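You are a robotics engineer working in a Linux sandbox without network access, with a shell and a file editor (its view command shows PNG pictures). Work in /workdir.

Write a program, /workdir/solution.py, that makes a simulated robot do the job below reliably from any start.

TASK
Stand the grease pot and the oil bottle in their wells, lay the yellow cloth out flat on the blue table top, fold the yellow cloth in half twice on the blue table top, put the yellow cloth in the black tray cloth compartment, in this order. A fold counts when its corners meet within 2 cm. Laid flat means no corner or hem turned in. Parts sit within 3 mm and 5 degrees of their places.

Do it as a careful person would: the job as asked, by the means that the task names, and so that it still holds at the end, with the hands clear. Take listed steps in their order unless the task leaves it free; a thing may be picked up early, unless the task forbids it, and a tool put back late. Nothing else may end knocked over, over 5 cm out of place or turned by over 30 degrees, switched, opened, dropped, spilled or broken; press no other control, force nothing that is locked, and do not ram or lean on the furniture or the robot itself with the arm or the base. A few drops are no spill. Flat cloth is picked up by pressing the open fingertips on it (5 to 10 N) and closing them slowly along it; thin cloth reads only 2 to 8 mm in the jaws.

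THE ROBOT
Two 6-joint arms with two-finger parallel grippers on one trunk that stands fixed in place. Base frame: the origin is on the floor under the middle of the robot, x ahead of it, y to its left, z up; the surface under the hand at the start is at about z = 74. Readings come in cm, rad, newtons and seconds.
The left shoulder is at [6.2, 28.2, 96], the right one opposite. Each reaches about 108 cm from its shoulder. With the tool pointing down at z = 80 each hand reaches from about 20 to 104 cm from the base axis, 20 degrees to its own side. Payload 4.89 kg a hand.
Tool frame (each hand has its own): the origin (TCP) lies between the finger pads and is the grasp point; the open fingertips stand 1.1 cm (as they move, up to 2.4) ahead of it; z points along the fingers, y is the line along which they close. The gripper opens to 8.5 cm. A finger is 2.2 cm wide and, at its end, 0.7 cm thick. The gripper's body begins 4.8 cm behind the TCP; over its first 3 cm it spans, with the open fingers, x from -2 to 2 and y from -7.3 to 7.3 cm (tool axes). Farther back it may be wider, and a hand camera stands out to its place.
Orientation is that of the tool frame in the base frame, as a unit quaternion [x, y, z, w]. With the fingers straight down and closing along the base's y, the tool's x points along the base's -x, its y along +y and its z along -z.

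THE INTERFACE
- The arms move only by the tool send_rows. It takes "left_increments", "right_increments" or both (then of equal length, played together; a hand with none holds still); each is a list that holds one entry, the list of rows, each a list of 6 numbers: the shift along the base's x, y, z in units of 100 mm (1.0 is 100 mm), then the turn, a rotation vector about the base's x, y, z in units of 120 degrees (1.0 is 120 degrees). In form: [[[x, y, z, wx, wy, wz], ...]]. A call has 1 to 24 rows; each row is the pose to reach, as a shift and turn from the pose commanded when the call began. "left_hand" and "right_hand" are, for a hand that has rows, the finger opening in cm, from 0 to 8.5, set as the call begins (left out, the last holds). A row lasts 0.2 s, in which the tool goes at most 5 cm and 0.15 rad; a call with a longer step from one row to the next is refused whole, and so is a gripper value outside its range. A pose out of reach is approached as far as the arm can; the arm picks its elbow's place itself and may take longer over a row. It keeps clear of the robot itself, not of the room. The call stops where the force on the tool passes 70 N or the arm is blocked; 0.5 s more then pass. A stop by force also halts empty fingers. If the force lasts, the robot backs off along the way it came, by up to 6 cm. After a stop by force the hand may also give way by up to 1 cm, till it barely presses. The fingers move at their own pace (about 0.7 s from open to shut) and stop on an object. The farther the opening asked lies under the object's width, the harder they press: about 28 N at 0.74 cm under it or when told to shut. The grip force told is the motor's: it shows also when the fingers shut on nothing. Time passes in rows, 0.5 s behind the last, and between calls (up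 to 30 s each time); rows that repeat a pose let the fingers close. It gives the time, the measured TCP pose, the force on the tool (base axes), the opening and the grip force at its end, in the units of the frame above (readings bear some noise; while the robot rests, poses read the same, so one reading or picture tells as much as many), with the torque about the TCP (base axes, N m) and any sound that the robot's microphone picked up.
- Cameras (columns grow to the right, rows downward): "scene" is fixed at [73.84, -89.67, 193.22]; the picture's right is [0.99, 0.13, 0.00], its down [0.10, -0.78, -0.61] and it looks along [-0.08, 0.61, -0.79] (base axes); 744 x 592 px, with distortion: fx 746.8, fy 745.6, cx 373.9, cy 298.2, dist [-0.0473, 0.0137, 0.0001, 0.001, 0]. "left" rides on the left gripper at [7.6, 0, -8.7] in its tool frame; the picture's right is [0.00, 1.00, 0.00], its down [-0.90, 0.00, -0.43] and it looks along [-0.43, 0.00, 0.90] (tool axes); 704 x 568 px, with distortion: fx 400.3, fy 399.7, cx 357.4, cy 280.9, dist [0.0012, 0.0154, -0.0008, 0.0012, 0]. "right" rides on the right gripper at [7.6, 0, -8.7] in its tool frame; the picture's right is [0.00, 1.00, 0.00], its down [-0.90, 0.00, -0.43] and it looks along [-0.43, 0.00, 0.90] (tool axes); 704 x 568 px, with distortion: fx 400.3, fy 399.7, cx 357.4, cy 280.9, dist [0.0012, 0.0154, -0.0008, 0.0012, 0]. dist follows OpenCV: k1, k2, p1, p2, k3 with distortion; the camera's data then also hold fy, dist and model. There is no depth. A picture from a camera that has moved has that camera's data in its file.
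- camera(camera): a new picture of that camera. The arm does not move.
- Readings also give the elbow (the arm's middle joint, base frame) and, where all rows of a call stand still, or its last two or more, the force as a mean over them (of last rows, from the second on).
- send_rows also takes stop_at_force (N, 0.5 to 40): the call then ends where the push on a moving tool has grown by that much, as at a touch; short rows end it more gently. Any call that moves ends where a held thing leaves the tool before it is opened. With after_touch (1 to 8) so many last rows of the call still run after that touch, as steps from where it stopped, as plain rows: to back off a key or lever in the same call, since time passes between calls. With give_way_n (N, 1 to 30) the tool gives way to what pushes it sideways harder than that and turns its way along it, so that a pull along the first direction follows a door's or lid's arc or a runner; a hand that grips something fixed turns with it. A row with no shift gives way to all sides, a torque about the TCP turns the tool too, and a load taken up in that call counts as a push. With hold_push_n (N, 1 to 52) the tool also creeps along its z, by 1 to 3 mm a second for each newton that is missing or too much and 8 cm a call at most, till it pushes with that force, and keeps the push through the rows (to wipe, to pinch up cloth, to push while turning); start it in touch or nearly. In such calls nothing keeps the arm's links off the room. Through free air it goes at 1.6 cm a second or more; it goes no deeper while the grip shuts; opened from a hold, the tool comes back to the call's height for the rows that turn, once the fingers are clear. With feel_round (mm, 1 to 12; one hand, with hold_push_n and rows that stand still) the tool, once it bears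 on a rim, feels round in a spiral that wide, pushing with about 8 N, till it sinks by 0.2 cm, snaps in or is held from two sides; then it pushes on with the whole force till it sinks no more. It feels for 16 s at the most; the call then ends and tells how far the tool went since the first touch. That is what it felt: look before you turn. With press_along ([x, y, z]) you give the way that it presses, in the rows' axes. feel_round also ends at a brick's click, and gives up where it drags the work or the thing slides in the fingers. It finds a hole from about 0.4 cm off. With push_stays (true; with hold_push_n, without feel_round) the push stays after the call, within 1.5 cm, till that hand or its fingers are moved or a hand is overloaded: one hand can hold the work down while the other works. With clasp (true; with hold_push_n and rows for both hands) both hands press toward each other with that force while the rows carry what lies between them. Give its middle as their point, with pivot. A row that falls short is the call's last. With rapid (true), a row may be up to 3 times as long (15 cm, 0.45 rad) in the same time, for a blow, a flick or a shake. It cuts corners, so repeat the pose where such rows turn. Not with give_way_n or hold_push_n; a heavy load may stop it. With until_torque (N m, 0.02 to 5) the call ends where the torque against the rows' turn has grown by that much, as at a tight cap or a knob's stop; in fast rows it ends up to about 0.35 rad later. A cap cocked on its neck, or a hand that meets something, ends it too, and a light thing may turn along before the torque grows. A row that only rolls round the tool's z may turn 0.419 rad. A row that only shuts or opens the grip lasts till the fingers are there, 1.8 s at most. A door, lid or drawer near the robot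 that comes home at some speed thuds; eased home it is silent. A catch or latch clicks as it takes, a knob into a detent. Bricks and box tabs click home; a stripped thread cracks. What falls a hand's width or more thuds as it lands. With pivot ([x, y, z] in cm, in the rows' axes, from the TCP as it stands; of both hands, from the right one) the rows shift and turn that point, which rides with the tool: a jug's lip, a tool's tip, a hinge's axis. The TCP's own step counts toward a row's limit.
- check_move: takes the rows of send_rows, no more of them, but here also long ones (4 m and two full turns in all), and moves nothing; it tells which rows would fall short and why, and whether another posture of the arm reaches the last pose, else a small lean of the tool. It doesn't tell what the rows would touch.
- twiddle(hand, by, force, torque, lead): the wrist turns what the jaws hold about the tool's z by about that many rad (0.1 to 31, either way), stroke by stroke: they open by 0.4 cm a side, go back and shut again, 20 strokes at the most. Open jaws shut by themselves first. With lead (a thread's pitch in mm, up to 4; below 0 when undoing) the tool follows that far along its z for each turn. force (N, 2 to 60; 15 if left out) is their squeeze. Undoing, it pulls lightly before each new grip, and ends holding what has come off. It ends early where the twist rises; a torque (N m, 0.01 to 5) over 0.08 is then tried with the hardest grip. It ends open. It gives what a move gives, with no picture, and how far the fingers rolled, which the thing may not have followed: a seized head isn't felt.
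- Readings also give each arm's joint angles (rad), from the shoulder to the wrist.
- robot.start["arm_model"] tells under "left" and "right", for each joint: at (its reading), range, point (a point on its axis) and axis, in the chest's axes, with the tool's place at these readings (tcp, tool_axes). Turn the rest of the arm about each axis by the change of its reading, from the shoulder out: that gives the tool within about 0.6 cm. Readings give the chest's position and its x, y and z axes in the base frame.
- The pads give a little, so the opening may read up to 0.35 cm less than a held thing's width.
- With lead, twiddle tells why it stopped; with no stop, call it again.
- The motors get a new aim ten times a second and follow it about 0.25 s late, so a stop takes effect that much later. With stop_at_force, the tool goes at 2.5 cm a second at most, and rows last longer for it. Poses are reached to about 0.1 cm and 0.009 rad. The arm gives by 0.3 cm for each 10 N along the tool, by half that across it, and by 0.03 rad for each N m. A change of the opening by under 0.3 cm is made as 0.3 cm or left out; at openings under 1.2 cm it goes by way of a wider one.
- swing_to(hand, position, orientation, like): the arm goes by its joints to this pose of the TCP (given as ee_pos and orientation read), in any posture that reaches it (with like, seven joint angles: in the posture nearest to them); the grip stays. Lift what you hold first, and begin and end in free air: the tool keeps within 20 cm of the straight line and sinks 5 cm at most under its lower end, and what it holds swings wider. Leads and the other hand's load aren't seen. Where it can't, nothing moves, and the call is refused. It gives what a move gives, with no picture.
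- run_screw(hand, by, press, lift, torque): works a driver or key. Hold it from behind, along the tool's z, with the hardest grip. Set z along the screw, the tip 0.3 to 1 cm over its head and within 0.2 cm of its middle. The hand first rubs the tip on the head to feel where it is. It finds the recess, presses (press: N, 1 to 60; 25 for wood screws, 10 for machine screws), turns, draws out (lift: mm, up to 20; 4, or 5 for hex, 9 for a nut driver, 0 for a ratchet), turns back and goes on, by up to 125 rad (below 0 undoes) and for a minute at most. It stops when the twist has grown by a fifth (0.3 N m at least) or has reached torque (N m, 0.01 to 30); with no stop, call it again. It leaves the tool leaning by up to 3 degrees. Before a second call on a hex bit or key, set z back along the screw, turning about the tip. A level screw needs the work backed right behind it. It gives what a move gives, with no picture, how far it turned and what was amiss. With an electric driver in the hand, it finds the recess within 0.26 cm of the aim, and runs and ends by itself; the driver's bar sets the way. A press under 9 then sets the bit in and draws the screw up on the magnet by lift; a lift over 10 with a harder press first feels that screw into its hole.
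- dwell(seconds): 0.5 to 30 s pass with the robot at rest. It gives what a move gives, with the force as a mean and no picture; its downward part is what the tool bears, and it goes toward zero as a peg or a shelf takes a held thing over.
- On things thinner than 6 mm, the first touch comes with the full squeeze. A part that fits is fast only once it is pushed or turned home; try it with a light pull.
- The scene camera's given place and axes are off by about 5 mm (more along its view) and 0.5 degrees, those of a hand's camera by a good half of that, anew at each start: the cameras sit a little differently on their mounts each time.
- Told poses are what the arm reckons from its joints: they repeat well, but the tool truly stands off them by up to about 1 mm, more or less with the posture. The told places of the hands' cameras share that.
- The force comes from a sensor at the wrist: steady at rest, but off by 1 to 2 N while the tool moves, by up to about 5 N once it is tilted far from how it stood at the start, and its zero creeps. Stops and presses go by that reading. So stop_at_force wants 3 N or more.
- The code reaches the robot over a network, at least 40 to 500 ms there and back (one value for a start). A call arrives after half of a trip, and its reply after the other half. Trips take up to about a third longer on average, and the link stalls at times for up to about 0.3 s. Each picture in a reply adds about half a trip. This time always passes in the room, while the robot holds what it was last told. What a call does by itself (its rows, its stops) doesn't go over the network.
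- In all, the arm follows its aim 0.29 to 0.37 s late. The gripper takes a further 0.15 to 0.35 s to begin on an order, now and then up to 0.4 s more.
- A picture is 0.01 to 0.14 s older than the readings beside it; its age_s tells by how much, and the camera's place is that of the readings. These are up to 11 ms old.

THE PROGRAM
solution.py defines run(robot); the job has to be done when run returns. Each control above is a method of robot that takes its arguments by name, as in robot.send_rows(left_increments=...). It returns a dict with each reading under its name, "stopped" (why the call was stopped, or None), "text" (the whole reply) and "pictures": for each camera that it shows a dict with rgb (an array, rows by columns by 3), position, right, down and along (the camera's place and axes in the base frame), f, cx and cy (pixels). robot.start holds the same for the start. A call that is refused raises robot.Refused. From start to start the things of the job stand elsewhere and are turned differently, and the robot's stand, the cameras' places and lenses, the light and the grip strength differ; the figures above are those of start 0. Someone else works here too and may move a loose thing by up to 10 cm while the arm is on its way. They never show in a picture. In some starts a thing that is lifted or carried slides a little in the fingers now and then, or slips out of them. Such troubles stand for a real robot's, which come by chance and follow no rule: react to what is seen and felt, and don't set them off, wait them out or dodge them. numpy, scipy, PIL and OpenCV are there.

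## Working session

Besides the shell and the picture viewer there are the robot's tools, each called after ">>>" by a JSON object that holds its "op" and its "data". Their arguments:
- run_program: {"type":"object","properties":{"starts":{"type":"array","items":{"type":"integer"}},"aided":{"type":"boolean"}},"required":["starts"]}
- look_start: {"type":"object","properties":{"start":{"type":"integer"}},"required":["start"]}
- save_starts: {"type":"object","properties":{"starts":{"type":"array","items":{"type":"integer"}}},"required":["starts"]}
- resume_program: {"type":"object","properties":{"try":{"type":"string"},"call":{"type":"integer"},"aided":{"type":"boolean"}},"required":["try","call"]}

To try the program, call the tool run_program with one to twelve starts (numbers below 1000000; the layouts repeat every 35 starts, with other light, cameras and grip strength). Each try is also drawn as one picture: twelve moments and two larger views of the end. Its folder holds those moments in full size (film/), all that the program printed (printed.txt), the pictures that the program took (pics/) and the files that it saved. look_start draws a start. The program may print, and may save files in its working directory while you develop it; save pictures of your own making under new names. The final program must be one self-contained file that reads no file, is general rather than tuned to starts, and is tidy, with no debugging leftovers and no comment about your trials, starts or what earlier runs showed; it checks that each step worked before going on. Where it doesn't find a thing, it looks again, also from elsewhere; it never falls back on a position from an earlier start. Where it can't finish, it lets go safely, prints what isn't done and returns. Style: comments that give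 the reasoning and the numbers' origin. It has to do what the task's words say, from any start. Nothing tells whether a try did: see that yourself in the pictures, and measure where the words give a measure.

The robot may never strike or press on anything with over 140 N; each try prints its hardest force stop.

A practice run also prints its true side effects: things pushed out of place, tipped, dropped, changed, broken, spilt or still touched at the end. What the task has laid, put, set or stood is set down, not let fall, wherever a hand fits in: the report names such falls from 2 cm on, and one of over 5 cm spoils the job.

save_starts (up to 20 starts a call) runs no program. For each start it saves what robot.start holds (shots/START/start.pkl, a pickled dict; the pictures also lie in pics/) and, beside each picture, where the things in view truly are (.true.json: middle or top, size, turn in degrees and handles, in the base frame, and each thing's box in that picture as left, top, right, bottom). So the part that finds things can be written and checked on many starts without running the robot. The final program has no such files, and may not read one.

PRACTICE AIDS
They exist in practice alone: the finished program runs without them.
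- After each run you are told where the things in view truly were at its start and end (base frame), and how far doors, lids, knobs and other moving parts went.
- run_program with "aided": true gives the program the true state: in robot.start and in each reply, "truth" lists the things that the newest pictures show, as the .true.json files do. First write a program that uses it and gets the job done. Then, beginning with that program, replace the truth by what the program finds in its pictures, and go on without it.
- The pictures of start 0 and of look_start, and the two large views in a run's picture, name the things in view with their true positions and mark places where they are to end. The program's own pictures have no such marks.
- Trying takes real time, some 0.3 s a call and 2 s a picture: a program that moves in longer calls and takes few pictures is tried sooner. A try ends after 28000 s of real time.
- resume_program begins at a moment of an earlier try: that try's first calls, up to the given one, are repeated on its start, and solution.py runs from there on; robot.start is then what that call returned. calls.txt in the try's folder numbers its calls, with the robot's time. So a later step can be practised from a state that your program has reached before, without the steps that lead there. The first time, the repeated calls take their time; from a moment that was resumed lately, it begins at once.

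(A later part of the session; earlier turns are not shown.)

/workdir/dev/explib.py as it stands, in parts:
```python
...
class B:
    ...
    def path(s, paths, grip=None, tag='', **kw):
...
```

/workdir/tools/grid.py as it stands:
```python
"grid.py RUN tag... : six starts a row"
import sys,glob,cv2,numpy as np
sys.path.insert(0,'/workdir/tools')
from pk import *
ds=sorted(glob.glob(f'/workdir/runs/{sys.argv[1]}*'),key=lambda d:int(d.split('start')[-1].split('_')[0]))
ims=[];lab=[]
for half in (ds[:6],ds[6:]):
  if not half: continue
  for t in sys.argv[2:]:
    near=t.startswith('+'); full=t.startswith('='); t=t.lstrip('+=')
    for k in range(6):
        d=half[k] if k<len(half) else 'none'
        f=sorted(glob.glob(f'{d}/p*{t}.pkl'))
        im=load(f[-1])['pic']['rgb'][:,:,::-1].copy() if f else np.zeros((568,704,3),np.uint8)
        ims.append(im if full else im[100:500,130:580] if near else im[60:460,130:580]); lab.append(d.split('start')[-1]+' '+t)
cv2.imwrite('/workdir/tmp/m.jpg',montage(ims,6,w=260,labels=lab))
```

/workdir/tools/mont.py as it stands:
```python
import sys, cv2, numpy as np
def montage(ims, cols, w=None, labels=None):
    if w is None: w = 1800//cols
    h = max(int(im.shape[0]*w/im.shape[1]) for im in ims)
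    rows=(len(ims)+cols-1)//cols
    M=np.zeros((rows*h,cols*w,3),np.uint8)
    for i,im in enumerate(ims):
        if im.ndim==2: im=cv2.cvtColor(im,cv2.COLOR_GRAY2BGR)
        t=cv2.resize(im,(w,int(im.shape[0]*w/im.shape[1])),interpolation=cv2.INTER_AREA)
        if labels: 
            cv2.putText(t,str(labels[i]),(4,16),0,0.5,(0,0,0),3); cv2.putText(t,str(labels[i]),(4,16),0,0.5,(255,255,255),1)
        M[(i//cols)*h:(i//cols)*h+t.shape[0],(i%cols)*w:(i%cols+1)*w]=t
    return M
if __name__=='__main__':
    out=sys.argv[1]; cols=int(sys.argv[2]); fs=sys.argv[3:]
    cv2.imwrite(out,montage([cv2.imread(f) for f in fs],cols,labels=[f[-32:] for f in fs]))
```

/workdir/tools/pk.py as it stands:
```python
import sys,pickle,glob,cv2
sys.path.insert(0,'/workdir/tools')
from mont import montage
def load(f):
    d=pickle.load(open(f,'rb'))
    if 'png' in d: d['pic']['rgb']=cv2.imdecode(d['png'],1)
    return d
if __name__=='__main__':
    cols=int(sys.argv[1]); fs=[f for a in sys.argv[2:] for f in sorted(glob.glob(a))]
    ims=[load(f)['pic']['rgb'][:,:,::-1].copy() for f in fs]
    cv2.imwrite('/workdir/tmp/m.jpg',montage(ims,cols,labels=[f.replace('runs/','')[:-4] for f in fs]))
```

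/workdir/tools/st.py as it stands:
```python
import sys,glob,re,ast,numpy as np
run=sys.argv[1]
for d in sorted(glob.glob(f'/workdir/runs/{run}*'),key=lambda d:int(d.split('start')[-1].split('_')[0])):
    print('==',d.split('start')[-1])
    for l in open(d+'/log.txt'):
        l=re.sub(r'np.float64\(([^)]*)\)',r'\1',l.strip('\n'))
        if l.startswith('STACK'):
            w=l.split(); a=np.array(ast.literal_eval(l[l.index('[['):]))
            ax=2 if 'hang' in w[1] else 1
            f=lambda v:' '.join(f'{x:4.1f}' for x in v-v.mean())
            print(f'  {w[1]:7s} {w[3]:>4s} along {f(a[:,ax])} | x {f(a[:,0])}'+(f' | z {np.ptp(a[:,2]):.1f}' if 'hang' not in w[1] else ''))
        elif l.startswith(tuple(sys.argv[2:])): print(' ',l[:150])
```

>>> {"op": "run_program", "data": {"starts": [8,43,78,113,148,183,218,253,288,323,358,393], "aided": true}}

```text
start 8: the program ran to its end; ended at 110 s after 57 calls; force stops 0; side effects: none; picture: runs/023_start8/film.png
truly, at the start (base frame, cm): grease pot middle [80.8, 28.7, 76.7], turned -154.0 degrees; oil bottle middle [78.1, 16.1, 78.2], turned 113.0 degrees; yellow cloth middle [65.0, -6.3, 76.1], its own corners [[70.3, -15.7, 75.8], [66.1, -4.8, 74.1], [67.4, 5.9, 74.5], [52.6, -9.9, 74.1]], 25% lying open; blue table top top [64.8, -1.3, 74.0], turned 90.0 degrees; black tray cloth compartment top [52.0, 22.2, 74.4], turned 90.0 degrees; brown carton right bottom flap middle [38.3, 75.0, 74.5], turned to -0.0 degrees (shut 90.0, open 0.0); brown carton back bottom flap middle [37.9, 78.0, 75.1], turned to 0.0 degrees (shut 90.0, open 0.0); red tape gun middle [50.2, 54.4, 76.9], turned 10.0 degrees; brown carton back wall middle [46.8, 78.0, 75.1], turned to 178.0 degrees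 (shut 90.0, open 0.0); brown carton back top flap middle [55.7, 78.0, 75.1], turned to 0.0 degrees (shut 90.0, open 0.0); order label middle [69.3, 72.0, 81.5], turned -90.0 degrees; brown carton front bottom flap middle [37.9, 94.0, 74.2], turned to 0.0 degrees (shut 90.0, open 0.0); brown carton left bottom flap middle [38.3, 97.0, 74.8], turned to 0.0 degrees (shut 90.0, open 0.0); copper choke middle [66.5, -48.5, 75.8], turned -90.0 degrees; copper choke middle [59.5, -48.5, 75.8], turned -90.0 degrees; thumb nut middle [74.0, -48.5, 76.3], turned -90.0 degrees
truly, at the end (base frame, cm): grease pot middle [80.8, 28.7, 76.7], turned -154.0 degrees; oil bottle middle [78.1, 16.1, 78.2], turned 113.0 degrees; yellow cloth middle [50.1, -27.5, 76.7], its own corners [[44.1, -26.9, 74.3], [43.9, -25.6, 74.1], [43.1, -24.4, 74.1], [43.2, -31.8, 75.1]], 18% lying open; blue table top top [64.8, -1.3, 74.0], turned 90.0 degrees; black tray cloth compartment top [52.0, 22.2, 74.4], turned 90.0 degrees; copper choke middle [59.5, -48.5, 75.8], turned -90.0 degrees; brush clip middle [59.5, -54.7, 75.5], turned -90.0 degrees; copper choke middle [66.5, -48.5, 75.8], turned -90.0 degrees; motor bearing middle [59.5, -61.0, 75.3], turned -90.0 degrees
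truly, parts that move: brown carton right bottom flap turns from 90 (shut) to 0 (open) degrees: -0 at the start, -0 to -0 on the way, -0 at the end; brown carton back bottom flap turns from 90 (shut) to 0 (open) degrees: 0 at the start, 0 to 0 on the way, 0 at the end; brown carton back wall turns from 90 (shut) to 0 (open) degrees: 178 at the start, 178 to 178 on the way, 178 at the end; brown carton back top flap turns from 90 (shut) to 0 (open) degrees: 0 at the start, 0 to 0 on the way, 0 at the end; brown carton front bottom flap turns from 90 (shut) to 0 (open) degrees: 0 at the start, 0 to 0 on the way, 0 at the end; brown carton left bottom flap turns from 90 (shut) to 0 (open) degrees: 0 at the start, 0 to 0 on the way, 0 at the end

start 43: the program ran to its end; ended at 111 s after 57 calls; force stops 0; side effects: none; picture: runs/023_start43/film.png
truly, at the start (base frame, cm): grease pot middle [80.8, 28.7, 76.7], turned -154.0 degrees; oil bottle middle [78.1, 16.1, 78.2], turned 113.0 degrees; yellow cloth middle [65.0, -6.3, 76.1], its own corners [[70.3, -15.7, 75.8], [66.1, -4.8, 74.1], [67.4, 5.9, 74.5], [52.6, -9.9, 74.1]], 25% lying open; blue table top top [64.8, -1.3, 74.0], turned 90.0 degrees; black tray cloth compartment top [52.0, 22.2, 74.4], turned 90.0 degrees; black tray middle [48.8, 22.2, 75.5], turned -90.0 degrees; red tape gun middle [50.2, 54.4, 76.9], turned 10.0 degrees
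truly, at the end (base frame, cm): grease pot middle [80.8, 28.7, 76.7], turned -154.0 degrees; oil bottle middle [78.1, 16.1, 78.2], turned 113.0 degrees; yellow cloth middle [51.3, -26.8, 75.4], its own corners [[44.7, -27.2, 74.1], [45.4, -27.2, 74.1], [44.2, -24.7, 74.3], [43.3, -30.8, 74.7]], 21% lying open; blue table top top [64.8, -1.3, 74.0], turned 90.0 degrees; black tray cloth compartment top [52.0, 22.2, 74.4], turned 90.0 degrees; copper choke middle [59.5, -48.5, 75.8], turned -90.0 degrees; brush clip middle [59.5, -54.7, 75.5], turned -90.0 degrees; copper choke middle [66.5, -48.5, 75.8], turned -90.0 degrees

start 78: the program ran to its end; ended at 109 s after 59 calls; force stops 0; side effects: none; picture: runs/023_start78/film.png
truly, at the start (base frame, cm): grease pot middle [80.8, 28.7, 76.7], turned -154.0 degrees; oil bottle middle [78.1, 16.1, 78.2], turned 113.0 degrees; yellow cloth middle [65.0, -6.2, 76.1], its own corners [[70.4, -15.7, 75.8], [66.1, -4.8, 74.1], [67.4, 5.9, 74.5], [52.6, -9.9, 74.1]], 25% lying open; blue table top top [64.8, -1.3, 74.0], turned 90.0 degrees; black tray cloth compartment top [52.0, 22.2, 74.4], turned 90.0 degrees; black tray middle [48.8, 22.2, 75.5], turned -90.0 degrees; red tape gun middle [50.2, 54.4, 76.9], turned 10.0 degrees
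truly, at the end (base frame, cm): grease pot middle [80.8, 28.7, 76.7], turned -154.0 degrees; oil bottle middle [78.1, 16.1, 78.2], turned 113.0 degrees; yellow cloth middle [51.9, -25.0, 77.0], its own corners [[48.8, -25.4, 74.1], [49.9, -23.6, 74.1], [46.4, -25.4, 74.1], [45.4, -28.3, 74.1]], 20% lying open; blue table top top [64.8, -1.3, 74.0], turned 90.0 degrees; black tray cloth compartment top [52.0, 22.2, 74.4], turned 90.0 degrees; copper choke middle [59.5, -48.5, 75.8], turned -90.0 degrees; brush clip middle [59.5, -54.7, 75.5], turned -90.0 degrees; copper choke middle [66.5, -48.5, 75.8], turned -90.0 degrees; motor bearing middle [59.5, -61.0, 75.3], turned -90.0 degrees

start 113: the program ran to its end; ended at 132 s after 59 calls; force stops 0; side effects: none; picture: runs/023_start113/film.png
truly, at the start (base frame, cm): grease pot middle [80.8, 28.7, 76.7], turned -154.0 degrees; oil bottle middle [78.1, 16.1, 78.2], turned 113.0 degrees; yellow cloth middle [65.0, -6.3, 76.1], its own corners [[70.3, -15.7, 75.8], [66.1, -4.8, 74.1], [67.4, 5.9, 74.5], [52.6, -9.9, 74.1]], 25% lying open; blue table top top [64.8, -1.3, 74.0], turned 90.0 degrees; black tray cloth compartment top [52.0, 22.2, 74.4], turned 90.0 degrees; red tape gun middle [50.2, 54.4, 76.9], turned 10.0 degrees; black tray middle [48.8, 22.2, 75.5], turned -90.0 degrees; order label middle [69.3, 72.0, 81.5], turned -90.0 degrees; copper choke middle [59.5, -48.5, 75.8], turned -90.0 degrees
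truly, at the end (base frame, cm): grease pot middle [80.8, 28.7, 76.7], turned -154.0 degrees; oil bottle middle [78.1, 16.1, 78.2], turned 113.0 degrees; yellow cloth middle [51.4, -26.8, 76.5], its own corners [[47.5, -24.9, 74.1], [46.1, -27.3, 74.1], [46.8, -25.3, 74.2], [45.3, -31.3, 75.2]], 20% lying open; blue table top top [64.8, -1.3, 74.0], turned 90.0 degrees; copper choke middle [59.5, -48.5, 75.8], turned -90.0 degrees; brush clip middle [59.5, -54.7, 75.5], turned -90.0 degrees; copper choke middle [66.5, -48.5, 75.8], turned -90.0 degrees; thumb nut middle [74.0, -48.5, 76.3], turned -90.0 degrees

start 148: the program ran to its end; ended at 174 s after 86 calls; force stops 0; side effects: none; picture: runs/023_start148/film.png
truly, at the start (base frame, cm): grease pot middle [80.8, 28.7, 76.7], turned -154.0 degrees; oil bottle middle [78.1, 16.1, 78.2], turned 113.0 degrees; yellow cloth middle [65.0, -6.3, 76.1], its own corners [[70.3, -15.7, 75.8], [66.1, -4.8, 74.1], [67.4, 5.9, 74.5], [52.6, -9.9, 74.1]], 25% lying open; blue table top top [64.8, -1.3, 74.0], turned 90.0 degrees; black tray cloth compartment top [52.0, 22.2, 74.4], turned 90.0 degrees; black tray middle [48.8, 22.2, 75.5], turned -90.0 degrees; red tape gun middle [50.2, 54.4, 76.9], turned 10.0 degrees
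truly, at the end (base frame, cm): grease pot middle [80.8, 28.7, 76.7], turned -154.0 degrees; oil bottle middle [78.1, 16.1, 78.2], turned 113.0 degrees; yellow cloth middle [52.2, 22.7, 74.8], its own corners [[44.6, 14.6, 74.5], [45.8, 14.5, 74.7], [45.1, 15.1, 74.5], [44.4, 16.2, 74.6]], 27% lying open; blue table top top [64.8, -1.3, 74.0], turned 90.0 degrees; black tray cloth compartment top [52.1, 22.2, 74.4], turned 90.0 degrees; black tray middle [48.8, 22.2, 75.5], turned -90.0 degrees; copper choke middle [59.5, -48.5, 75.8], turned -90.0 degrees; red tape gun middle [50.2, 54.4, 76.9], turned 10.0 degrees; brush clip middle [59.5, -54.7, 75.5], turned -90.0 degrees; motor bearing middle [59.5, -61.0, 75.3], turned -90.0 degrees

start 183: the program ran to its end; ended at 185 s after 86 calls; force stops 0; side effects: none; picture: runs/023_start183/film.png
truly, at the start (base frame, cm): grease pot middle [80.8, 28.7, 76.7], turned -154.0 degrees; oil bottle middle [78.1, 16.1, 78.2], turned 113.0 degrees; yellow cloth middle [65.0, -6.3, 76.1], its own corners [[70.3, -15.7, 75.8], [66.1, -4.8, 74.1], [67.4, 5.9, 74.5], [52.6, -9.9, 74.1]], 25% lying open; blue table top top [64.8, -1.3, 74.0], turned 90.0 degrees; black tray cloth compartment top [52.0, 22.2, 74.4], turned 90.0 degrees; black tray middle [48.8, 22.2, 75.5], turned -90.0 degrees; red tape gun middle [50.2, 54.4, 76.9], turned 10.0 degrees; copper choke middle [59.5, -48.5, 75.8], turned -90.0 degrees
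truly, at the end (base frame, cm): grease pot middle [80.8, 28.7, 76.7], turned -154.0 degrees; oil bottle middle [78.1, 16.1, 78.2], turned 113.0 degrees; yellow cloth middle [51.8, 22.7, 74.8], its own corners [[45.2, 14.2, 74.9], [45.4, 14.3, 74.7], [44.4, 14.7, 74.5], [44.9, 15.7, 74.8]], 26% lying open; blue table top top [64.8, -1.3, 74.0], turned 90.0 degrees; black tray cloth compartment top [52.1, 22.4, 74.4], turned 90.0 degrees; black tray middle [48.8, 22.4, 75.5], turned -90.0 degrees; copper choke middle [59.5, -48.5, 75.8], turned -90.0 degrees; red tape gun middle [50.2, 54.4, 76.9], turned 10.0 degrees; brush clip middle [59.5, -54.7, 75.5], turned -90.0 degrees; motor bearing middle [59.5, -61.0, 75.3], turned -90.0 degrees

start 218: the program ran to its end; ended at 185 s after 93 calls; force stops 0; side effects: none; picture: runs/023_start218/film.png
truly, at the start (base frame, cm): grease pot middle [80.8, 28.7, 76.7], turned -154.0 degrees; oil bottle middle [78.1, 16.1, 78.2], turned 113.0 degrees; yellow cloth middle [65.0, -6.3, 76.1], its own corners [[70.3, -15.7, 75.8], [66.1, -4.8, 74.1], [67.4, 5.9, 74.5], [52.6, -9.9, 74.1]], 25% lying open; blue table top top [64.8, -1.3, 74.0], turned 90.0 degrees; black tray cloth compartment top [52.0, 22.2, 74.4], turned 90.0 degrees; red tape gun middle [50.2, 54.4, 76.9], turned 10.0 degrees; copper choke middle [66.5, -48.5, 75.8], turned -90.0 degrees; copper choke middle [59.5, -48.5, 75.8], turned -90.0 degrees; thumb nut middle [74.0, -48.5, 76.3], turned -90.0 degrees; order label middle [69.3, 72.0, 81.5], turned -90.0 degrees; black tray middle [48.8, 22.2, 75.5], turned -90.0 degrees; motor brush middle [66.5, -54.7, 75.7], turned -90.0 degrees; thumb nut middle [74.0, -54.5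, 76.3], turned -90.0 degrees; brush clip middle [59.5, -54.7, 75.5], turned -90.0 degrees; label feeder middle [71.9, 72.0, 77.7], turned -90.0 degrees
truly, at the end (base frame, cm): grease pot middle [80.8, 28.7, 76.7], turned -154.0 degrees; oil bottle middle [78.1, 16.1, 78.2], turned 113.0 degrees; yellow cloth middle [52.1, 22.7, 75.1], its own corners [[45.4, 14.2, 74.5], [45.3, 15.6, 74.7], [44.8, 16.0, 74.5], [45.0, 15.9, 74.7]], 23% lying open; blue table top top [64.8, -1.3, 74.0], turned 90.0 degrees; black tray cloth compartment top [52.2, 22.8, 74.4], turned 91.0 degrees; black tray middle [48.9, 22.8, 75.5], turned -89.0 degrees; red tape gun middle [50.2, 54.4, 76.9], turned 10.0 degrees; copper choke middle [59.5, -48.5, 75.8], turned -90.0 degrees; brush clip middle [59.5, -54.7, 75.5], turned -90.0 degrees; motor bearing middle [59.5, -61.0, 75.3], turned -90.0 degrees

start 253: the program ran to its end; ended at 203 s after 94 calls; force stops 0; side effects: none; picture: runs/023_start253/film.png
truly, at the start (base frame, cm): grease pot middle [80.8, 28.7, 76.7], turned -154.0 degrees; oil bottle middle [78.1, 16.1, 78.2], turned 113.0 degrees; yellow cloth middle [65.0, -6.3, 76.1], its own corners [[70.3, -15.7, 75.8], [66.1, -4.8, 74.1], [67.4, 5.9, 74.5], [52.6, -9.9, 74.1]], 25% lying open; blue table top top [64.8, -1.3, 74.0], turned 90.0 degrees; black tray cloth compartment top [52.0, 22.2, 74.4], turned 90.0 degrees; red tape gun middle [50.2, 54.4, 76.9], turned 10.0 degrees; black tray middle [48.8, 22.2, 75.5], turned -90.0 degrees; order label middle [69.3, 72.0, 81.5], turned -90.0 degrees; label feeder middle [71.9, 72.0, 77.7], turned -90.0 degrees; copper choke middle [59.5, -48.5, 75.8], turned -90.0 degrees
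truly, at the end (base frame, cm): grease pot middle [80.8, 28.7, 76.7], turned -154.0 degrees; oil bottle middle [78.1, 16.1, 78.2], turned 113.0 degrees; yellow cloth middle [52.7, 23.4, 74.9], its own corners [[45.5, 14.8, 74.5], [45.4, 16.3, 74.7], [45.1, 16.5, 74.5], [45.2, 16.6, 74.8]], 26% lying open; blue table top top [64.8, -1.3, 74.0], turned 90.0 degrees; black tray cloth compartment top [52.1, 22.3, 74.4], turned 90.0 degrees; black tray middle [48.8, 22.3, 75.5], turned -90.0 degrees; copper choke middle [59.5, -48.5, 75.8], turned -90.0 degrees; red tape gun middle [50.2, 54.4, 76.9], turned 10.0 degrees; brush clip middle [59.5, -54.7, 75.5], turned -90.0 degrees; motor bearing middle [59.5, -61.0, 75.3], turned -90.0 degrees

start 288: the program ran to its end; ended at 202 s after 95 calls; force stops 0; side effects: none; picture: runs/023_start288/film.png
truly, at the start (base frame, cm): grease pot middle [80.8, 28.7, 76.7], turned -154.0 degrees; oil bottle middle [78.1, 16.1, 78.2], turned 113.0 degrees; yellow cloth middle [65.0, -6.2, 76.1], its own corners [[70.4, -15.7, 75.8], [66.1, -4.8, 74.1], [67.4, 5.9, 74.5], [52.6, -9.9, 74.1]], 25% lying open; blue table top top [64.8, -1.3, 74.0], turned 90.0 degrees; black tray cloth compartment top [52.0, 22.2, 74.4], turned 90.0 degrees; black tray middle [48.8, 22.2, 75.5], turned -90.0 degrees; red tape gun middle [50.2, 54.4, 76.9], turned 10.0 degrees
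truly, at the end (base frame, cm): grease pot middle [80.8, 28.7, 76.7], turned -154.0 degrees; oil bottle middle [78.1, 16.1, 78.2], turned 113.0 degrees; yellow cloth middle [51.8, 23.3, 74.8], its own corners [[45.0, 14.5, 74.6], [44.9, 15.6, 74.7], [44.4, 15.9, 74.6], [44.7, 16.2, 74.8]], 27% lying open; blue table top top [64.8, -1.3, 74.0], turned 90.0 degrees; black tray cloth compartment top [52.1, 22.6, 74.4], turned 91.0 degrees; black tray middle [48.9, 22.6, 75.5], turned -89.0 degrees; copper choke middle [59.5, -48.5, 75.8], turned -90.0 degrees; red tape gun middle [50.2, 54.4, 76.9], turned 10.0 degrees; brush clip middle [59.5, -54.7, 75.5], turned -90.0 degrees; motor bearing middle [59.5, -61.0, 75.3], turned -90.0 degrees
truly, parts that move: brown carton right wall turns from 90 (shut) to 0 (open) degrees: 2 at the start, 2 to 2 on the way, 2 at the end

start 323: the program ran to its end; ended at 216 s after 96 calls; force stops 0; side effects: none; picture: runs/023_start323/film.png
truly, at the start (base frame, cm): grease pot middle [80.8, 28.7, 76.7], turned -154.0 degrees; oil bottle middle [78.1, 16.1, 78.2], turned 113.0 degrees; yellow cloth middle [65.0, -6.2, 76.1], its own corners [[70.4, -15.7, 75.8], [66.1, -4.8, 74.1], [67.4, 5.9, 74.5], [52.6, -9.9, 74.1]], 25% lying open; blue table top top [64.8, -1.3, 74.0], turned 90.0 degrees; black tray cloth compartment top [52.0, 22.2, 74.4], turned 90.0 degrees; black tray middle [48.8, 22.2, 75.5], turned -90.0 degrees; red tape gun middle [50.2, 54.4, 76.9], turned 10.0 degrees; copper choke middle [66.5, -48.5, 75.8], turned -90.0 degrees; copper choke middle [59.5, -48.5, 75.8], turned -90.0 degrees; thumb nut middle [74.0, -48.5, 76.3], turned -90.0 degrees
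truly, at the end (base frame, cm): grease pot middle [80.8, 28.7, 76.7], turned -154.0 degrees; oil bottle middle [78.1, 16.1, 78.2], turned 113.0 degrees; yellow cloth middle [51.5, 21.3, 75.2], its own corners [[43.7, 14.3, 74.7], [44.3, 15.2, 74.6], [44.5, 12.4, 75.1], [44.1, 15.6, 75.0]], 24% lying open; blue table top top [64.8, -1.3, 74.0], turned 90.0 degrees; black tray cloth compartment top [52.1, 22.3, 74.4], turned 90.0 degrees; black tray middle [48.8, 22.3, 75.5], turned -90.0 degrees; copper choke middle [59.5, -48.5, 75.8], turned -90.0 degrees; red tape gun middle [50.2, 54.4, 76.9], turned 10.0 degrees; brush clip middle [59.5, -54.7, 75.5], turned -90.0 degrees; motor bearing middle [59.5, -61.0, 75.3], turned -90.0 degrees

start 358: the program ran to its end; ended at 194 s after 88 calls; force stops 0; side effects: none; picture: runs/023_start358/film.png
truly, at the start (base frame, cm): grease pot middle [80.8, 28.7, 76.7], turned -154.0 degrees; oil bottle middle [78.1, 16.1, 78.2], turned 113.0 degrees; yellow cloth middle [65.0, -6.2, 76.1], its own corners [[70.4, -15.7, 75.8], [66.1, -4.8, 74.1], [67.4, 5.9, 74.5], [52.6, -9.9, 74.1]], 25% lying open; blue table top top [64.8, -1.3, 74.0], turned 90.0 degrees; black tray cloth compartment top [52.0, 22.2, 74.4], turned 90.0 degrees; black tray middle [48.8, 22.2, 75.5], turned -90.0 degrees; red tape gun middle [50.2, 54.4, 76.9], turned 10.0 degrees
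truly, at the end (base frame, cm): grease pot middle [80.8, 28.7, 76.7], turned -154.0 degrees; oil bottle middle [78.1, 16.1, 78.2], turned 113.0 degrees; yellow cloth middle [51.7, 23.4, 74.8], its own corners [[44.4, 14.9, 74.8], [44.6, 15.7, 74.6], [44.3, 15.9, 74.5], [44.7, 16.5, 75.0]], 26% lying open; blue table top top [64.8, -1.3, 74.0], turned 90.0 degrees; black tray cloth compartment top [52.1, 22.3, 74.4], turned 90.0 degrees; black tray middle [48.8, 22.3, 75.5], turned -90.0 degrees; red tape gun middle [50.2, 54.4, 76.9], turned 10.0 degrees; copper choke middle [59.5, -48.5, 75.8], turned -90.0 degrees; brush clip middle [59.5, -54.7, 75.5], turned -90.0 degrees; motor bearing middle [59.5, -61.0, 75.3], turned -90.0 degrees

start 393: the program ran to its end; ended at 187 s after 89 calls; force stops 0; side effects: none; picture: runs/023_start393/film.png
truly, at the start (base frame, cm): grease pot middle [80.8, 28.7, 76.7], turned -154.0 degrees; oil bottle middle [78.1, 16.1, 78.2], turned 113.0 degrees; yellow cloth middle [65.0, -6.3, 76.1], its own corners [[70.3, -15.7, 75.8], [66.1, -4.8, 74.1], [67.4, 5.9, 74.5], [52.6, -9.9, 74.1]], 25% lying open; blue table top top [64.8, -1.3, 74.0], turned 90.0 degrees; black tray cloth compartment top [52.0, 22.2, 74.4], turned 90.0 degrees; red tape gun middle [50.2, 54.4, 76.9], turned 10.0 degrees; black tray middle [48.8, 22.2, 75.5], turned -90.0 degrees; order label middle [69.3, 72.0, 81.5], turned -90.0 degrees; copper choke middle [59.5, -48.5, 75.8], turned -90.0 degrees
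truly, at the end (base frame, cm): grease pot middle [80.8, 28.7, 76.7], turned -154.0 degrees; oil bottle middle [78.1, 16.1, 78.2], turned 113.0 degrees; yellow cloth middle [52.0, 22.0, 75.1], its own corners [[44.9, 13.9, 74.9], [45.5, 14.2, 74.7], [45.0, 14.0, 74.6], [44.8, 15.6, 75.0]], 23% lying open; blue table top top [64.8, -1.3, 74.0], turned 90.0 degrees; black tray cloth compartment top [52.1, 22.4, 74.4], turned 91.0 degrees; black tray middle [48.9, 22.4, 75.5], turned -89.0 degrees; red tape gun middle [50.2, 54.4, 76.9], turned 10.0 degrees; copper choke middle [59.5, -48.5, 75.8], turned -90.0 degrees; brush clip middle [59.5, -54.7, 75.5], turned -90.0 degrees; motor bearing middle [59.5, -61.0, 75.3], turned -90.0 degrees
```

```bash
cd /workdir; python3 tools/st.py 023 FOLD1 PULLED WEDGED TOP Trace | cut -c1-150 | grep -v "regrip\|down "; python3 tools/grid.py 023 packet0 wedged end0
```

```text
== 8
  FOLD1 [[0.0, 1.0, 0.4], [-0.1, 1.2, 0.1]] 44.9
  PULLED IN 4 0 [-1.8, -1.0, 1.3, 1.9] 0.55 0.19
  hang2    3.0 along -0.4 -0.6 -0.8  1.9 | x -0.8  0.0  0.7  0.0
  fold2    7.5 along  2.8  1.6  0.3 -4.6 | x -0.5  0.3  0.5 -0.4 | z 1.0
  TOP 82.7
== 43
  FOLD1 [[0.0, 0.7, 0.4], [-0.1, 1.0, 0.1]] 45.0
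  PULLED IN 4 0 [-1.8, -0.8, 0.6, 1.5] 0.85 0.4
  hang2    3.5 along  0.2 -0.9 -1.3  1.9 | x -0.4  0.7  0.3 -0.6
  fold2    6.2 along  2.8  0.3  0.3 -3.3 | x -0.2  1.0  0.3 -1.1 | z 0.6
  TOP 78.9
== 78
  FOLD1 [[0.0, 0.7, 0.3], [-0.1, 1.1, 0.1]] 45.0
  PULLED IN 5.5 0 [-2.3, -1.9, 1.4, 2.2] 0.96 0.43
  hang2    7.2 along  0.1 -0.9 -0.9  1.8 | x -1.6  2.3  1.7 -2.5
  fold2    6.5 along  0.3  2.1  0.3 -2.6 | x -1.2  2.3  1.2 -2.2 | z 0.0
  TOP 85.6
== 113
  FOLD1 [[0.2, 1.6, 0.2], [-1.0, 2.5, 0.0]] 45.5
  PULLED IN 5.5 0 [-2.3, -2.0, 1.4, 2.8] 0.59 0.44
  hang2    5.2 along -0.8  0.2 -1.9  2.6 | x -0.1 -0.3  1.2 -0.8
  fold2    6.9 along  1.9 -0.1  2.3 -4.1 | x  0.4 -0.3  1.1 -1.1 | z 1.1
  TOP 84.5
== 148
  FOLD1 [[-0.3, 0.5, 0.5], [-0.2, 0.9, 0.1]] 44.9
  PULLED IN 8 0 [-3.3, -3.0, 2.3, 3.3] 1.0 0.88
  hang2    3.2 along -0.2 -0.7 -0.6  1.6 | x  0.0  0.8 -0.2 -0.7
  fold2    2.6 along  0.2 -0.8 -0.7  1.2 | x  0.0  1.0 -0.4 -0.7 | z 0.2
  TOP 75.9
  WEDGED 0.4 24.5
  dragged  2.6 along  0.2 -0.8 -0.7  1.2 | x  0.0  1.0 -0.4 -0.7 | z 0.2
  end      2.2 along -0.0 -0.6 -0.5  1.1 | x  0.1  0.8 -0.4 -0.6 | z 0.2
  TOP 76.2 MARGIN 2.6
== 183
  FOLD1 [[0.0, 0.9, 0.8], [-0.1, 1.1, 0.0]] 44.9
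  PULLED IN 8 0 [-3.4, -3.0, 2.5, 3.2] 0.97 0.41
  hang2    3.9 along -0.3 -0.6 -0.4  1.4 | x -0.7  0.2  0.3  0.2
  fold2    1.8 along  0.0 -0.6 -0.6  1.1 | x -0.6  0.6  0.2 -0.1 | z 0.3
  TOP 76.8
  WEDGED 0.41 31.7
  dragged  1.8 along  0.1 -0.6 -0.6  1.1 | x -0.6  0.6  0.2 -0.1 | z 0.3
  end      1.5 along -0.0 -0.4 -0.5  1.0 | x -0.6  0.4  0.2 -0.1 | z 0.4
  TOP 77.1 MARGIN 2.3
== 218
  FOLD1 [[0.0, 0.8, 0.3], [-0.1, 1.0, 0.0]] 45.0
  PULLED IN 6 3 [-4.3, -3.6, 3.1, 3.8] 0.35 0.61
  hang2    2.8 along  0.4  0.2 -1.4  0.9 | x -0.5  0.1  0.6 -0.2
  fold2    2.4 along  0.8  0.2 -1.5  0.4 | x -0.4  0.3  0.3 -0.1 | z 0.2
  TOP 76.9
  WEDGED 0.4 26.7
  dragged  2.4 along  0.8  0.2 -1.5  0.5 | x -0.4  0.3  0.3 -0.1 | z 0.2
  end      1.9 along  0.6  0.2 -1.2  0.5 | x -0.3  0.2  0.3 -0.1 | z 0.2
  TOP 77.9 MARGIN 2.3
== 253
  FOLD1 [[-0.1, 0.8, 0.3], [0.4, 1.2, 0.2]] 45.1
  PULLED IN 6 3 [-4.4, -3.8, 2.7, 3.4] 0.38 0.38
  hang2    2.6 along  0.4  0.1 -1.4  1.0 | x -0.8 -0.1  0.6  0.4
  fold2    2.6 along  0.9  0.4 -1.5  0.2 | x -0.5  0.1  0.4 -0.1 | z 0.3
  TOP 76.4
  WEDGED 0.32 38.4
  dragged  2.5 along  1.0  0.4 -1.4  0.1 | x -0.4  0.2  0.3 -0.0 | z 0.2
  end      1.8 along  0.4  0.2 -1.2  0.6 | x -0.2  0.1  0.2 -0.1 | z 0.3
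  TOP 77.4 MARGIN 2.9
== 288
  FOLD1 [[0.0, 0.8, 0.4], [-0.2, 1.0, 0.0]] 44.9
  PULLED IN 8 4 [-5.7, -5.0, 4.0, 4.7] 0.4 0.64
  hang2    3.0 along  0.2  0.1 -1.2  0.9 | x -0.5  0.0  0.4  0.0
  fold2    2.2 along  0.7  0.0 -1.3  0.6 | x -0.6  0.3  0.3 -0.1 | z 0.3
  TOP 76.7
  WEDGED 0.36 24.0
  dragged  2.3 along  0.8 -0.0 -1.3  0.6 | x -0.6  0.3  0.3  0.0 | z 0.2
  end      1.7 along  0.3  0.1 -1.1  0.7 | x -0.4  0.1  0.2  0.0 | z 0.2
  TOP 76.6 MARGIN 2.6
== 323
  FOLD1 [[-0.2, 0.5, 0.4], [0.0, 1.4, 0.1]] 45.0
  PULLED IN 8 4 [-5.2, -4.8, 4.6, 4.8] 1.09 0.92
  hang2    2.5 along  0.6 -0.0 -1.2  0.7 | x -0.5  0.0  0.2  0.2
  fold2    2.2 along  1.1  0.0 -1.2  0.0 | x -0.5  0.4 -0.2  0.2 | z 0.5
  TOP 75.8
  WEDGED 0.44 43.0
  dragged  1.4 along -0.5  0.5 -0.7  0.6 | x -0.0  0.3 -0.3  0.1 | z 0.5
  end      3.2 along -2.0  0.8 -0.1  1.2 | x  0.4  0.1 -0.4 -0.0 | z 0.5
  TOP 77.3 MARGIN 0.5
== 358
  FOLD1 [[-0.2, 0.7, 0.4], [-0.2, 1.2, 0.0]] 44.9
  PULLED IN 7.5 [-5.1, -4.8, 4.7, 4.7] 1.12
  fold2    1.5 along  0.6 -0.1 -0.9  0.4 | x -0.1  0.0 -0.1  0.1 | z 0.6
  TOP 76.1
  WEDGED 0.36 25.9
  dragged  1.6 along  0.5  0.0 -1.0  0.5 | x -0.1  0.1 -0.1  0.2 | z 0.5
  end      1.6 along  0.2 -0.1 -0.8  0.8 | x -0.2  0.1 -0.1  0.2 | z 0.5
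  TOP 76.6 MARGIN 3.0
== 393
  FOLD1 [[-0.1, 0.8, 0.4], [-0.1, 1.0, 0.1]] 45.0
  PULLED IN 7.5 [-5.6, -5.1, 4.8, 5.0] 0.72
  fold2    1.4 along  0.5 -0.2 -0.8  0.5 | x -0.2  0.6 -0.4  0.0 | z 0.4
  TOP 76.3
  WEDGED 0.41 43.9
  dragged  1.8 along  0.2 -0.4 -0.8  1.0 | x -0.3  0.6 -0.2 -0.1 | z 0.4
  end      1.7 along -0.4 -0.2 -0.5  1.2 | x -0.1  0.5 -0.2 -0.2 | z 0.4
  TOP 78.1 MARGIN 2.0
```

View /workdir/tmp/m.jpg

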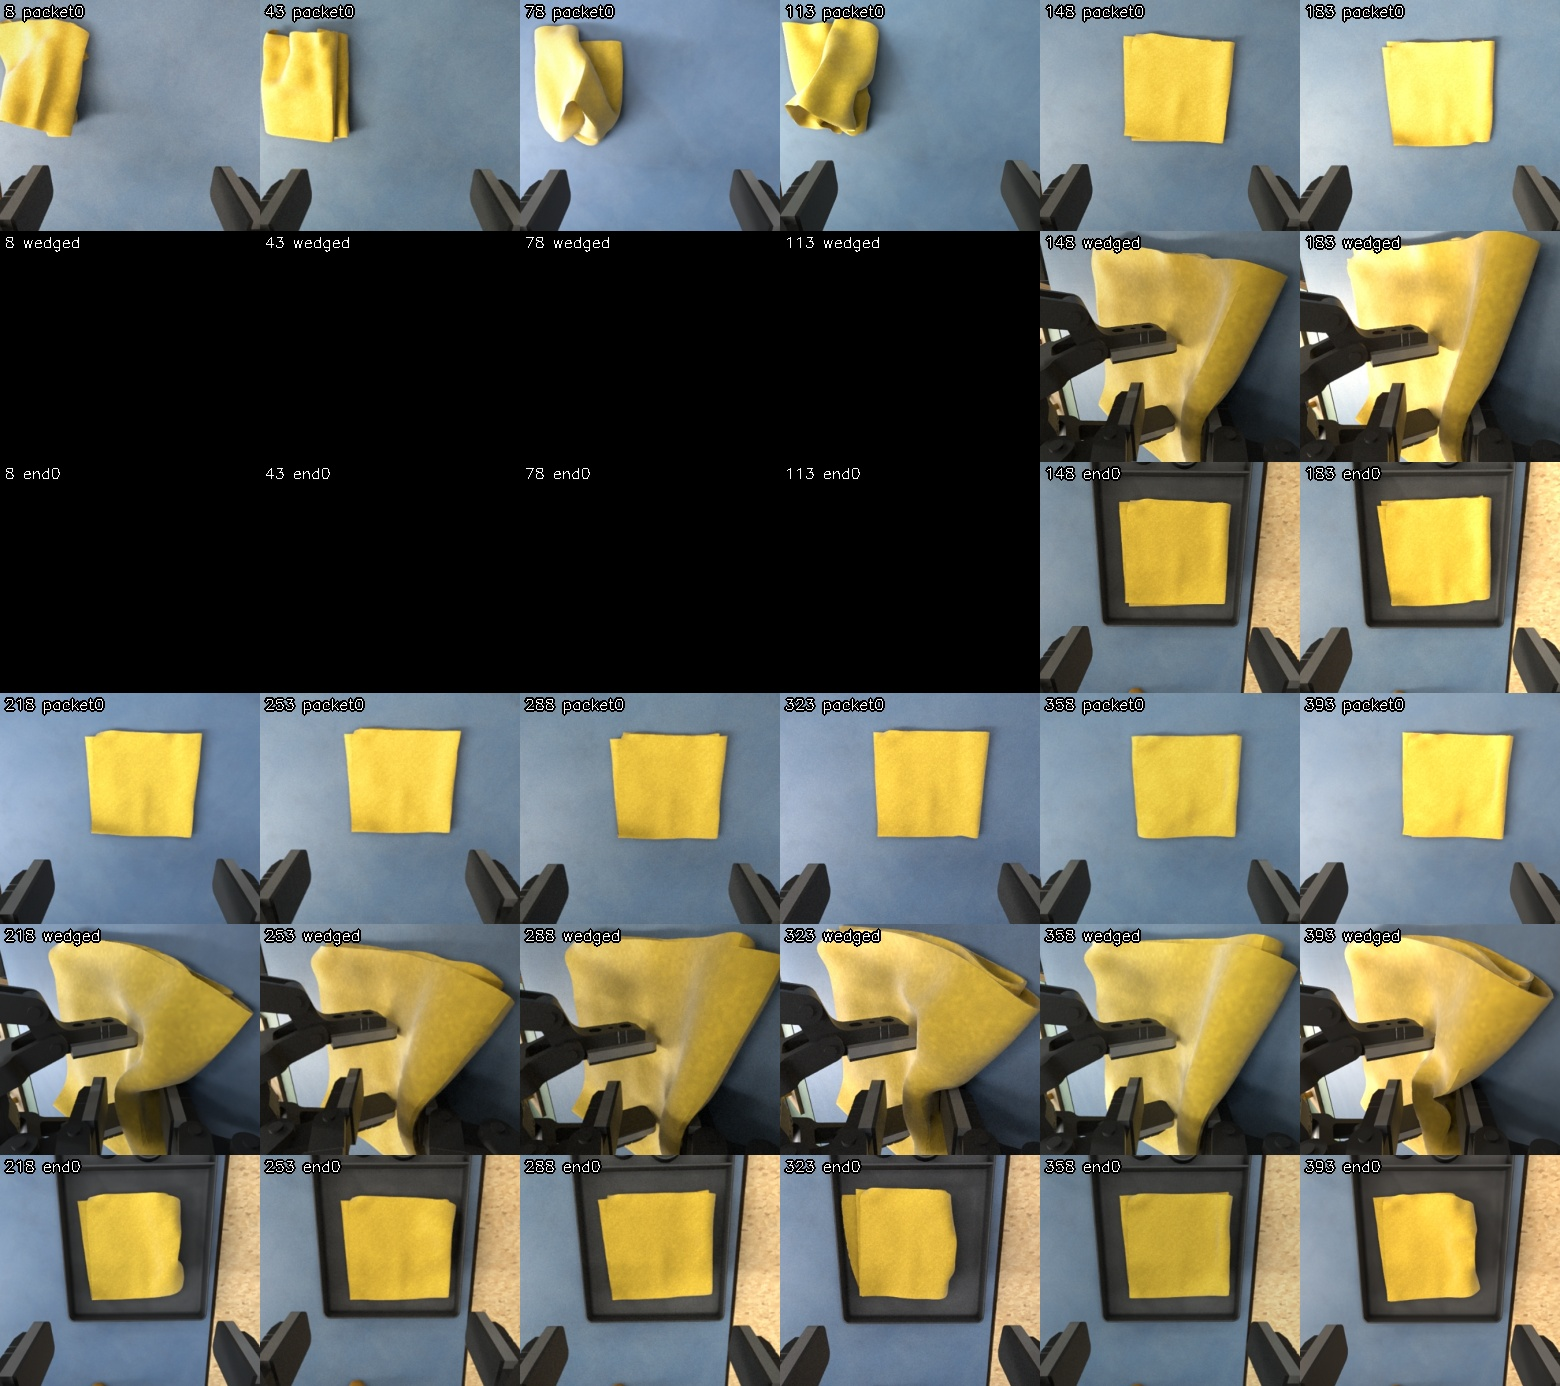

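```bash
cd /workdir; cat dev/e7.py | cut -c1-220; ls runs/007_start*/ | head -60 | tr '\n' ' '
```

```text
def grab(b, G, gap, push=6):
    H = list(G)
    b.move({h: raised(p, 8) for h, p in G.items()}, jaws={h: gap for h in G})
    b.move({h: raised(p, 1.5) for h, p in G.items()})
    b.move({h: raised(p, -1) for h, p in G.items()}, speed=0.5, stop_at_force=4)
    b.stay(H, 2, hold_push_n=push)
    b.stay(H, 1, {h: 0 for h in H})
    log('GRAB', [(b.gap(h), b.readings[h + '_grasp_force']) for h in H])
    return all(b.gap(h) > 0.08 for h in H)
def state(b, h, tag, xy=None):
    if xy is not None: look(b, h, xy, tag, z=98, multi=False)
    else: b.picture(h, tag)
    log('STATE', tag, corner_gaps(), own().tolist(), TRUTH['yellow cloth']['top_z'])
def put(b, n, opening=2.0, rise=0.7):
    H = list(n); P = {h: b.at(h) for h in H}
    b.set_jaws({h: opening for h in H})
    b.follow({h: [P[h] + [*(3.5 * n[h]), rise, 0, 0, 0], P[h] + [*(4 * n[h]), 8, 0, 0, 0]] for h in H}, speed=2)
def arc(b, T, n, height, lean, apex=0.40):
    P = {h: b.at(h) for h in T}; path = {h: [] for h in T}
    for h in T:
        D = dist(P[h][:2], T[h])
        for s in np.linspace(0, 1, 13)[1:]:
            z = Z + height * s + apex * D * min(np.sin(np.pi * s) ** 0.9, 1)
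            l = -n * lean * np.clip((s - 0.3) / 0.6, 0, 1) + P[h][4:] * (1 if abs(n[1]) > 0.7 else 0)
            path[h].append(pose(P[h][:2] + s * (T[h] - P[h][:2]), z, P[h][3], l))
    b.follow(path, speed=2.0)
def run(robot):
    try: main(robot)
    except Exception:
        import traceback; log(traceback.format_exc()); print('EXC', traceback.format_exc()[-120:])
def main(robot):
    b = Body(robot); _remember(robot.start); v = (START() // 35) % 8
    kw = dict(lean=[0, -0.3, 0.3, 0][v % 4], height=[0.4, 0.6, 0.6, 1.2][v % 4], press=v >= 4); log('VAR0', kw); W = first_lay(b, **kw)
    if v % 2: b.robot.dwell(seconds=20); b.picture('right', 'waited'); log('WAITED', own().tolist())
    # fold 1
    gap, depth, pl = 3.2, 2.5, 0
    side = [3.5, 4.5, 5.5, 7.0][(v + v // 4) % 4]
    for attempt in range(3):
        c = own()[:, :2]; o = np.argsort(c[:, 0])
        N = sorted(o[:2], key=lambda k: -c[k, 1]); F = sorted(o[2:], key=lambda k: -c[k, 1])
        e = unit(c[F[0]] - c[F[1]]); n = left_of(e)
        G = {h: pose(c[k] - SIDE[h] * side * e + (depth - gap / 2) * n, Z, closing(n, -SIDE[h] * 1.57), pl * n) for h, k in zip(HANDS, F)}
        if grab(b, G, gap): break
        b.set_jaws({h: 2.5 for h in HANDS}); b.move({h: raised(b.at(h), 10) for h in HANDS}); b.picture('left', 'retry')
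        if attempt == 1: gap, depth, pl = 3.5, 2.6, 0
    log('VAR1', gap, depth, pl, side, attempt)
    state(b, 'left', 'pinched1')
    c = own()[:, :2]; e2 = unit(c[N[0]] - c[N[1]]); mid = (c[N[0]] + c[N[1]]) / 2; w = dist(b.at('left')[:2], b.at('right')[:2]) - 0.3
    T = {h: mid + SIDE[h] * e2 * w / 2 - (depth - 0.3) * left_of(e2) for h in HANDS}
    arc(b, T, n, 1.7, 0.7)
    state(b, 'left', 'held1'); b.picture('right', 'held1')
    put(b, {h: n for h in HANDS}, 1.4)
    state(b, 'right', 'fold1', (c[N[0], 0] + 8, W))
    # fold 2, towards -y
    c = own()[:, :2]; A = (c[N[0]] + c[F[0]]) / 2; B = (c[N[1]] + c[F[1]]) / 2
    n = unit(B - A); f = left_of(n)
    gap, depth = [(4, 3), (5, 4), (3.5, 2.5), (4, 3)][(v // 2) % 4]
    if True:
        G = {'left': pose(A + 7.5 * f + (depth - gap / 2) * n, Z, closing(n, 0))}
        b.move({'right': PARK['right']})
    else:
        G = {'left': pose(A + 13.2 * f + (depth - gap / 2) * n, Z, closing(n, -3.1)), 'right': pose(A + 3.0 * f + (depth - gap / 2) * n, Z, closing(n, 0))}
        G = {'right': pose(A + 13.2 * f + (depth - gap / 2) * n, Z, closing(n, 2.5), -0.1 * f), 'left': pose(A + 3.0 * f + (depth - gap / 2) * n, Z, closing(n, 0), 0.1 * f)}
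        log('CLEAR', clearance(G['left'], G['right']), Arm('right', G['right']).fits)
        b.move({'right': pose(G['right'][:2] + [6, -8], 100, G['right'][3]), 'left': pose(G['left'][:2] + [0, 10], 100, 0)})
    grab(b, G, gap); log('VAR2', list(G), gap, depth)
    state(b, 'left', 'pinched2')
    T = {h: G[h][:2] + (B - A) - (depth - gap / 2) * n - (depth - 0.7) * n for h in G}
    arc(b, T, n, 2.2, 0.7)
    state(b, 'left', 'held2')
    put(b, {h: n for h in G}, 1.8)
    if 'right' in G: b.move({'right': pose(b.at('right')[:2] + [5, -5], 100, 1.5), 'left': pose(b.at('left')[:2] + [0, 20], 100, 0)})
    state(b, 'left', 'fold2', B + 8 * f - 8 * n)
    # into the tray
    C = own()[:, :2].mean(0); comp = table() + [-12.8, 23.5]
    kind = ['hems', 'corner', 'loop', 'hemsx'][(v + v // 4) % 4]; gap, depth = (5, 3.5)
    if kind == 'hems': q, m = C + 7.5 * f, -n
    elif kind == 'hemsx': q, m = C - 7.5 * n, f
    elif kind == 'loop': q, m = C + 7.5 * f - 15.5 * n, n
    else: q, m, depth = C, unit(f - n), 4.0
    y = closing(m, -0.3)
    grab(b, {'left': pose(q + (depth - gap / 2) * m, Z, y)}, gap); log('VAR3', kind)
    state(b, 'left', 'pinched3')
    d = np.array([0, -1.0]) if kind != 'corner' else unit([1, -1])
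    y2 = y + wrap(heading(-d) - heading(m)); L = 15.5 if kind != 'corner' else 21.5
    if y2 > 2: y2 -= 2 * np.pi
    if y2 < -3.2: y2 += 2 * np.pi
    P = b.at('left')
    b.follow({'left': [P + [*(3 * m), 7, 0, 0, 0], P + [*(8 * m), L + 5, 0, 0, 0]]}, speed=2)
    b.picture('scene', 'hang'); state(b, 'left', 'hang')
    end = comp + d * (L / 2 - depth + 0.7); s0 = comp - d * (L / 2 - 1)
    b.move({'left': pose(s0, Z + L + 5, y2)}, speed=2.5)
    b.stay(['left'], 2); b.picture('scene', 'over')
    b.follow({'left': [pose(s0, Z + L - depth + 0.5, y2), pose(s0 + 0.3 * (end - s0), Z + (L - depth) * 0.85, y2, -0.2 * d), pose(s0 + 0.75 * (end - s0), Z + (L - depth) * 0.42, y2, -0.5 * d), pose(end, Z + 2.0, y2, -0.6
    state(b, 'left', 'held3')
    put(b, {'left': d * 0.7}, 2.5, 1.5)
    state(b, 'left', 'end', comp)
    print(v, corner_gaps())
runs/007_start12/: calls.txt film film.png log.txt p002_right_heap0.pkl p004_right_heap1.pkl p006_right_heap2.pkl p008_right_heap3.pkl p010_left_hover.pkl p011_right_hover.pkl p019_scene_taut.pkl p025_right_laid0_0.pkl p027_right_laid0_1.pkl p029_right_laid0_2.pkl p031_right_laid0_3.pkl pics printed.txt solution.py  runs/007_start17/: calls.txt film film.png log.txt p002_right_heap0.pkl p004_right_heap1.pkl p006_right_heap2.pkl p008_right_heap3.pkl p010_left_hover.pkl p011_right_hover.pkl p018_scene_taut.pkl p024_right_laid0_0.pkl p026_right_laid0_1.pkl p028_right_laid0_2.pkl p030_right_laid0_3.pkl p032_left_hover.pkl p033_right_hover.pkl p041_scene_taut.pkl p047_right_laid1_0.pkl p049_right_laid1_1.pkl p051_right_laid1_2.pkl p053_right_laid1_3.pkl p055_left_hover.pkl p056_right_hover.pkl p065_scene_taut.pkl p071_right_laid2_0.pkl p073_right_laid2_1.pkl p075_right_laid2_2.pkl p077_right_laid2_3.pkl p079_left_hover.pkl p080_right_hover.pkl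 p087_scene_taut.pkl p093_right_laid3_0.pkl p095_right_laid3_1.pkl p097_right_laid3_2.pkl p099_right_laid3_3.pkl pics printed.txt solution.py 
```

```bash
cd /workdir; python3 - <<'EOF'
import sys; sys.path.insert(0,'tools')
from pk import *
import numpy as np
a=cv2.imread('runs/004_start0/pics/002_left.png'); b=cv2.imread('runs/004_start0/pics/004_left.png')
c=load(glob.glob('runs/023_start358/p*end0.pkl')[0])['pic']['rgb'][:,:,::-1]
cv2.imwrite('tmp/m.jpg',np.hstack([a,b]))
EOF
cat runs/004_start0/pics/004_left.json | head -c 900; ls runs/004_start0/pics
```

```text
{"position": [34.22, 21.99, 94.67], "right": [0.0013, 1.0, -0.0054], "down": [0.9059, 0.0011, 0.4236], "along": [0.4236, -0.0054, -0.9059], "f": 400.3, "cx": 357.4, "cy": 280.9, "fy": 399.7, "dist": [0.0012, 0.0154, -0.0008, 0.0012, 0], "model": "radial", "age_s": 0.039}000_left.json
000_left.png
000_right.json
000_right.png
000_scene.json
000_scene.png
002_left.json
002_left.png
004_left.json
004_left.png
008_right.json
008_right.png
011_right.json
011_right.png
014_right.json
014_right.png
023_right.json
023_right.png
025_right.json
025_right.png
026_scene.json
026_scene.png
028_right.json
028_right.png
029_scene.json
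029_scene.png
031_scene.json
031_scene.png
```

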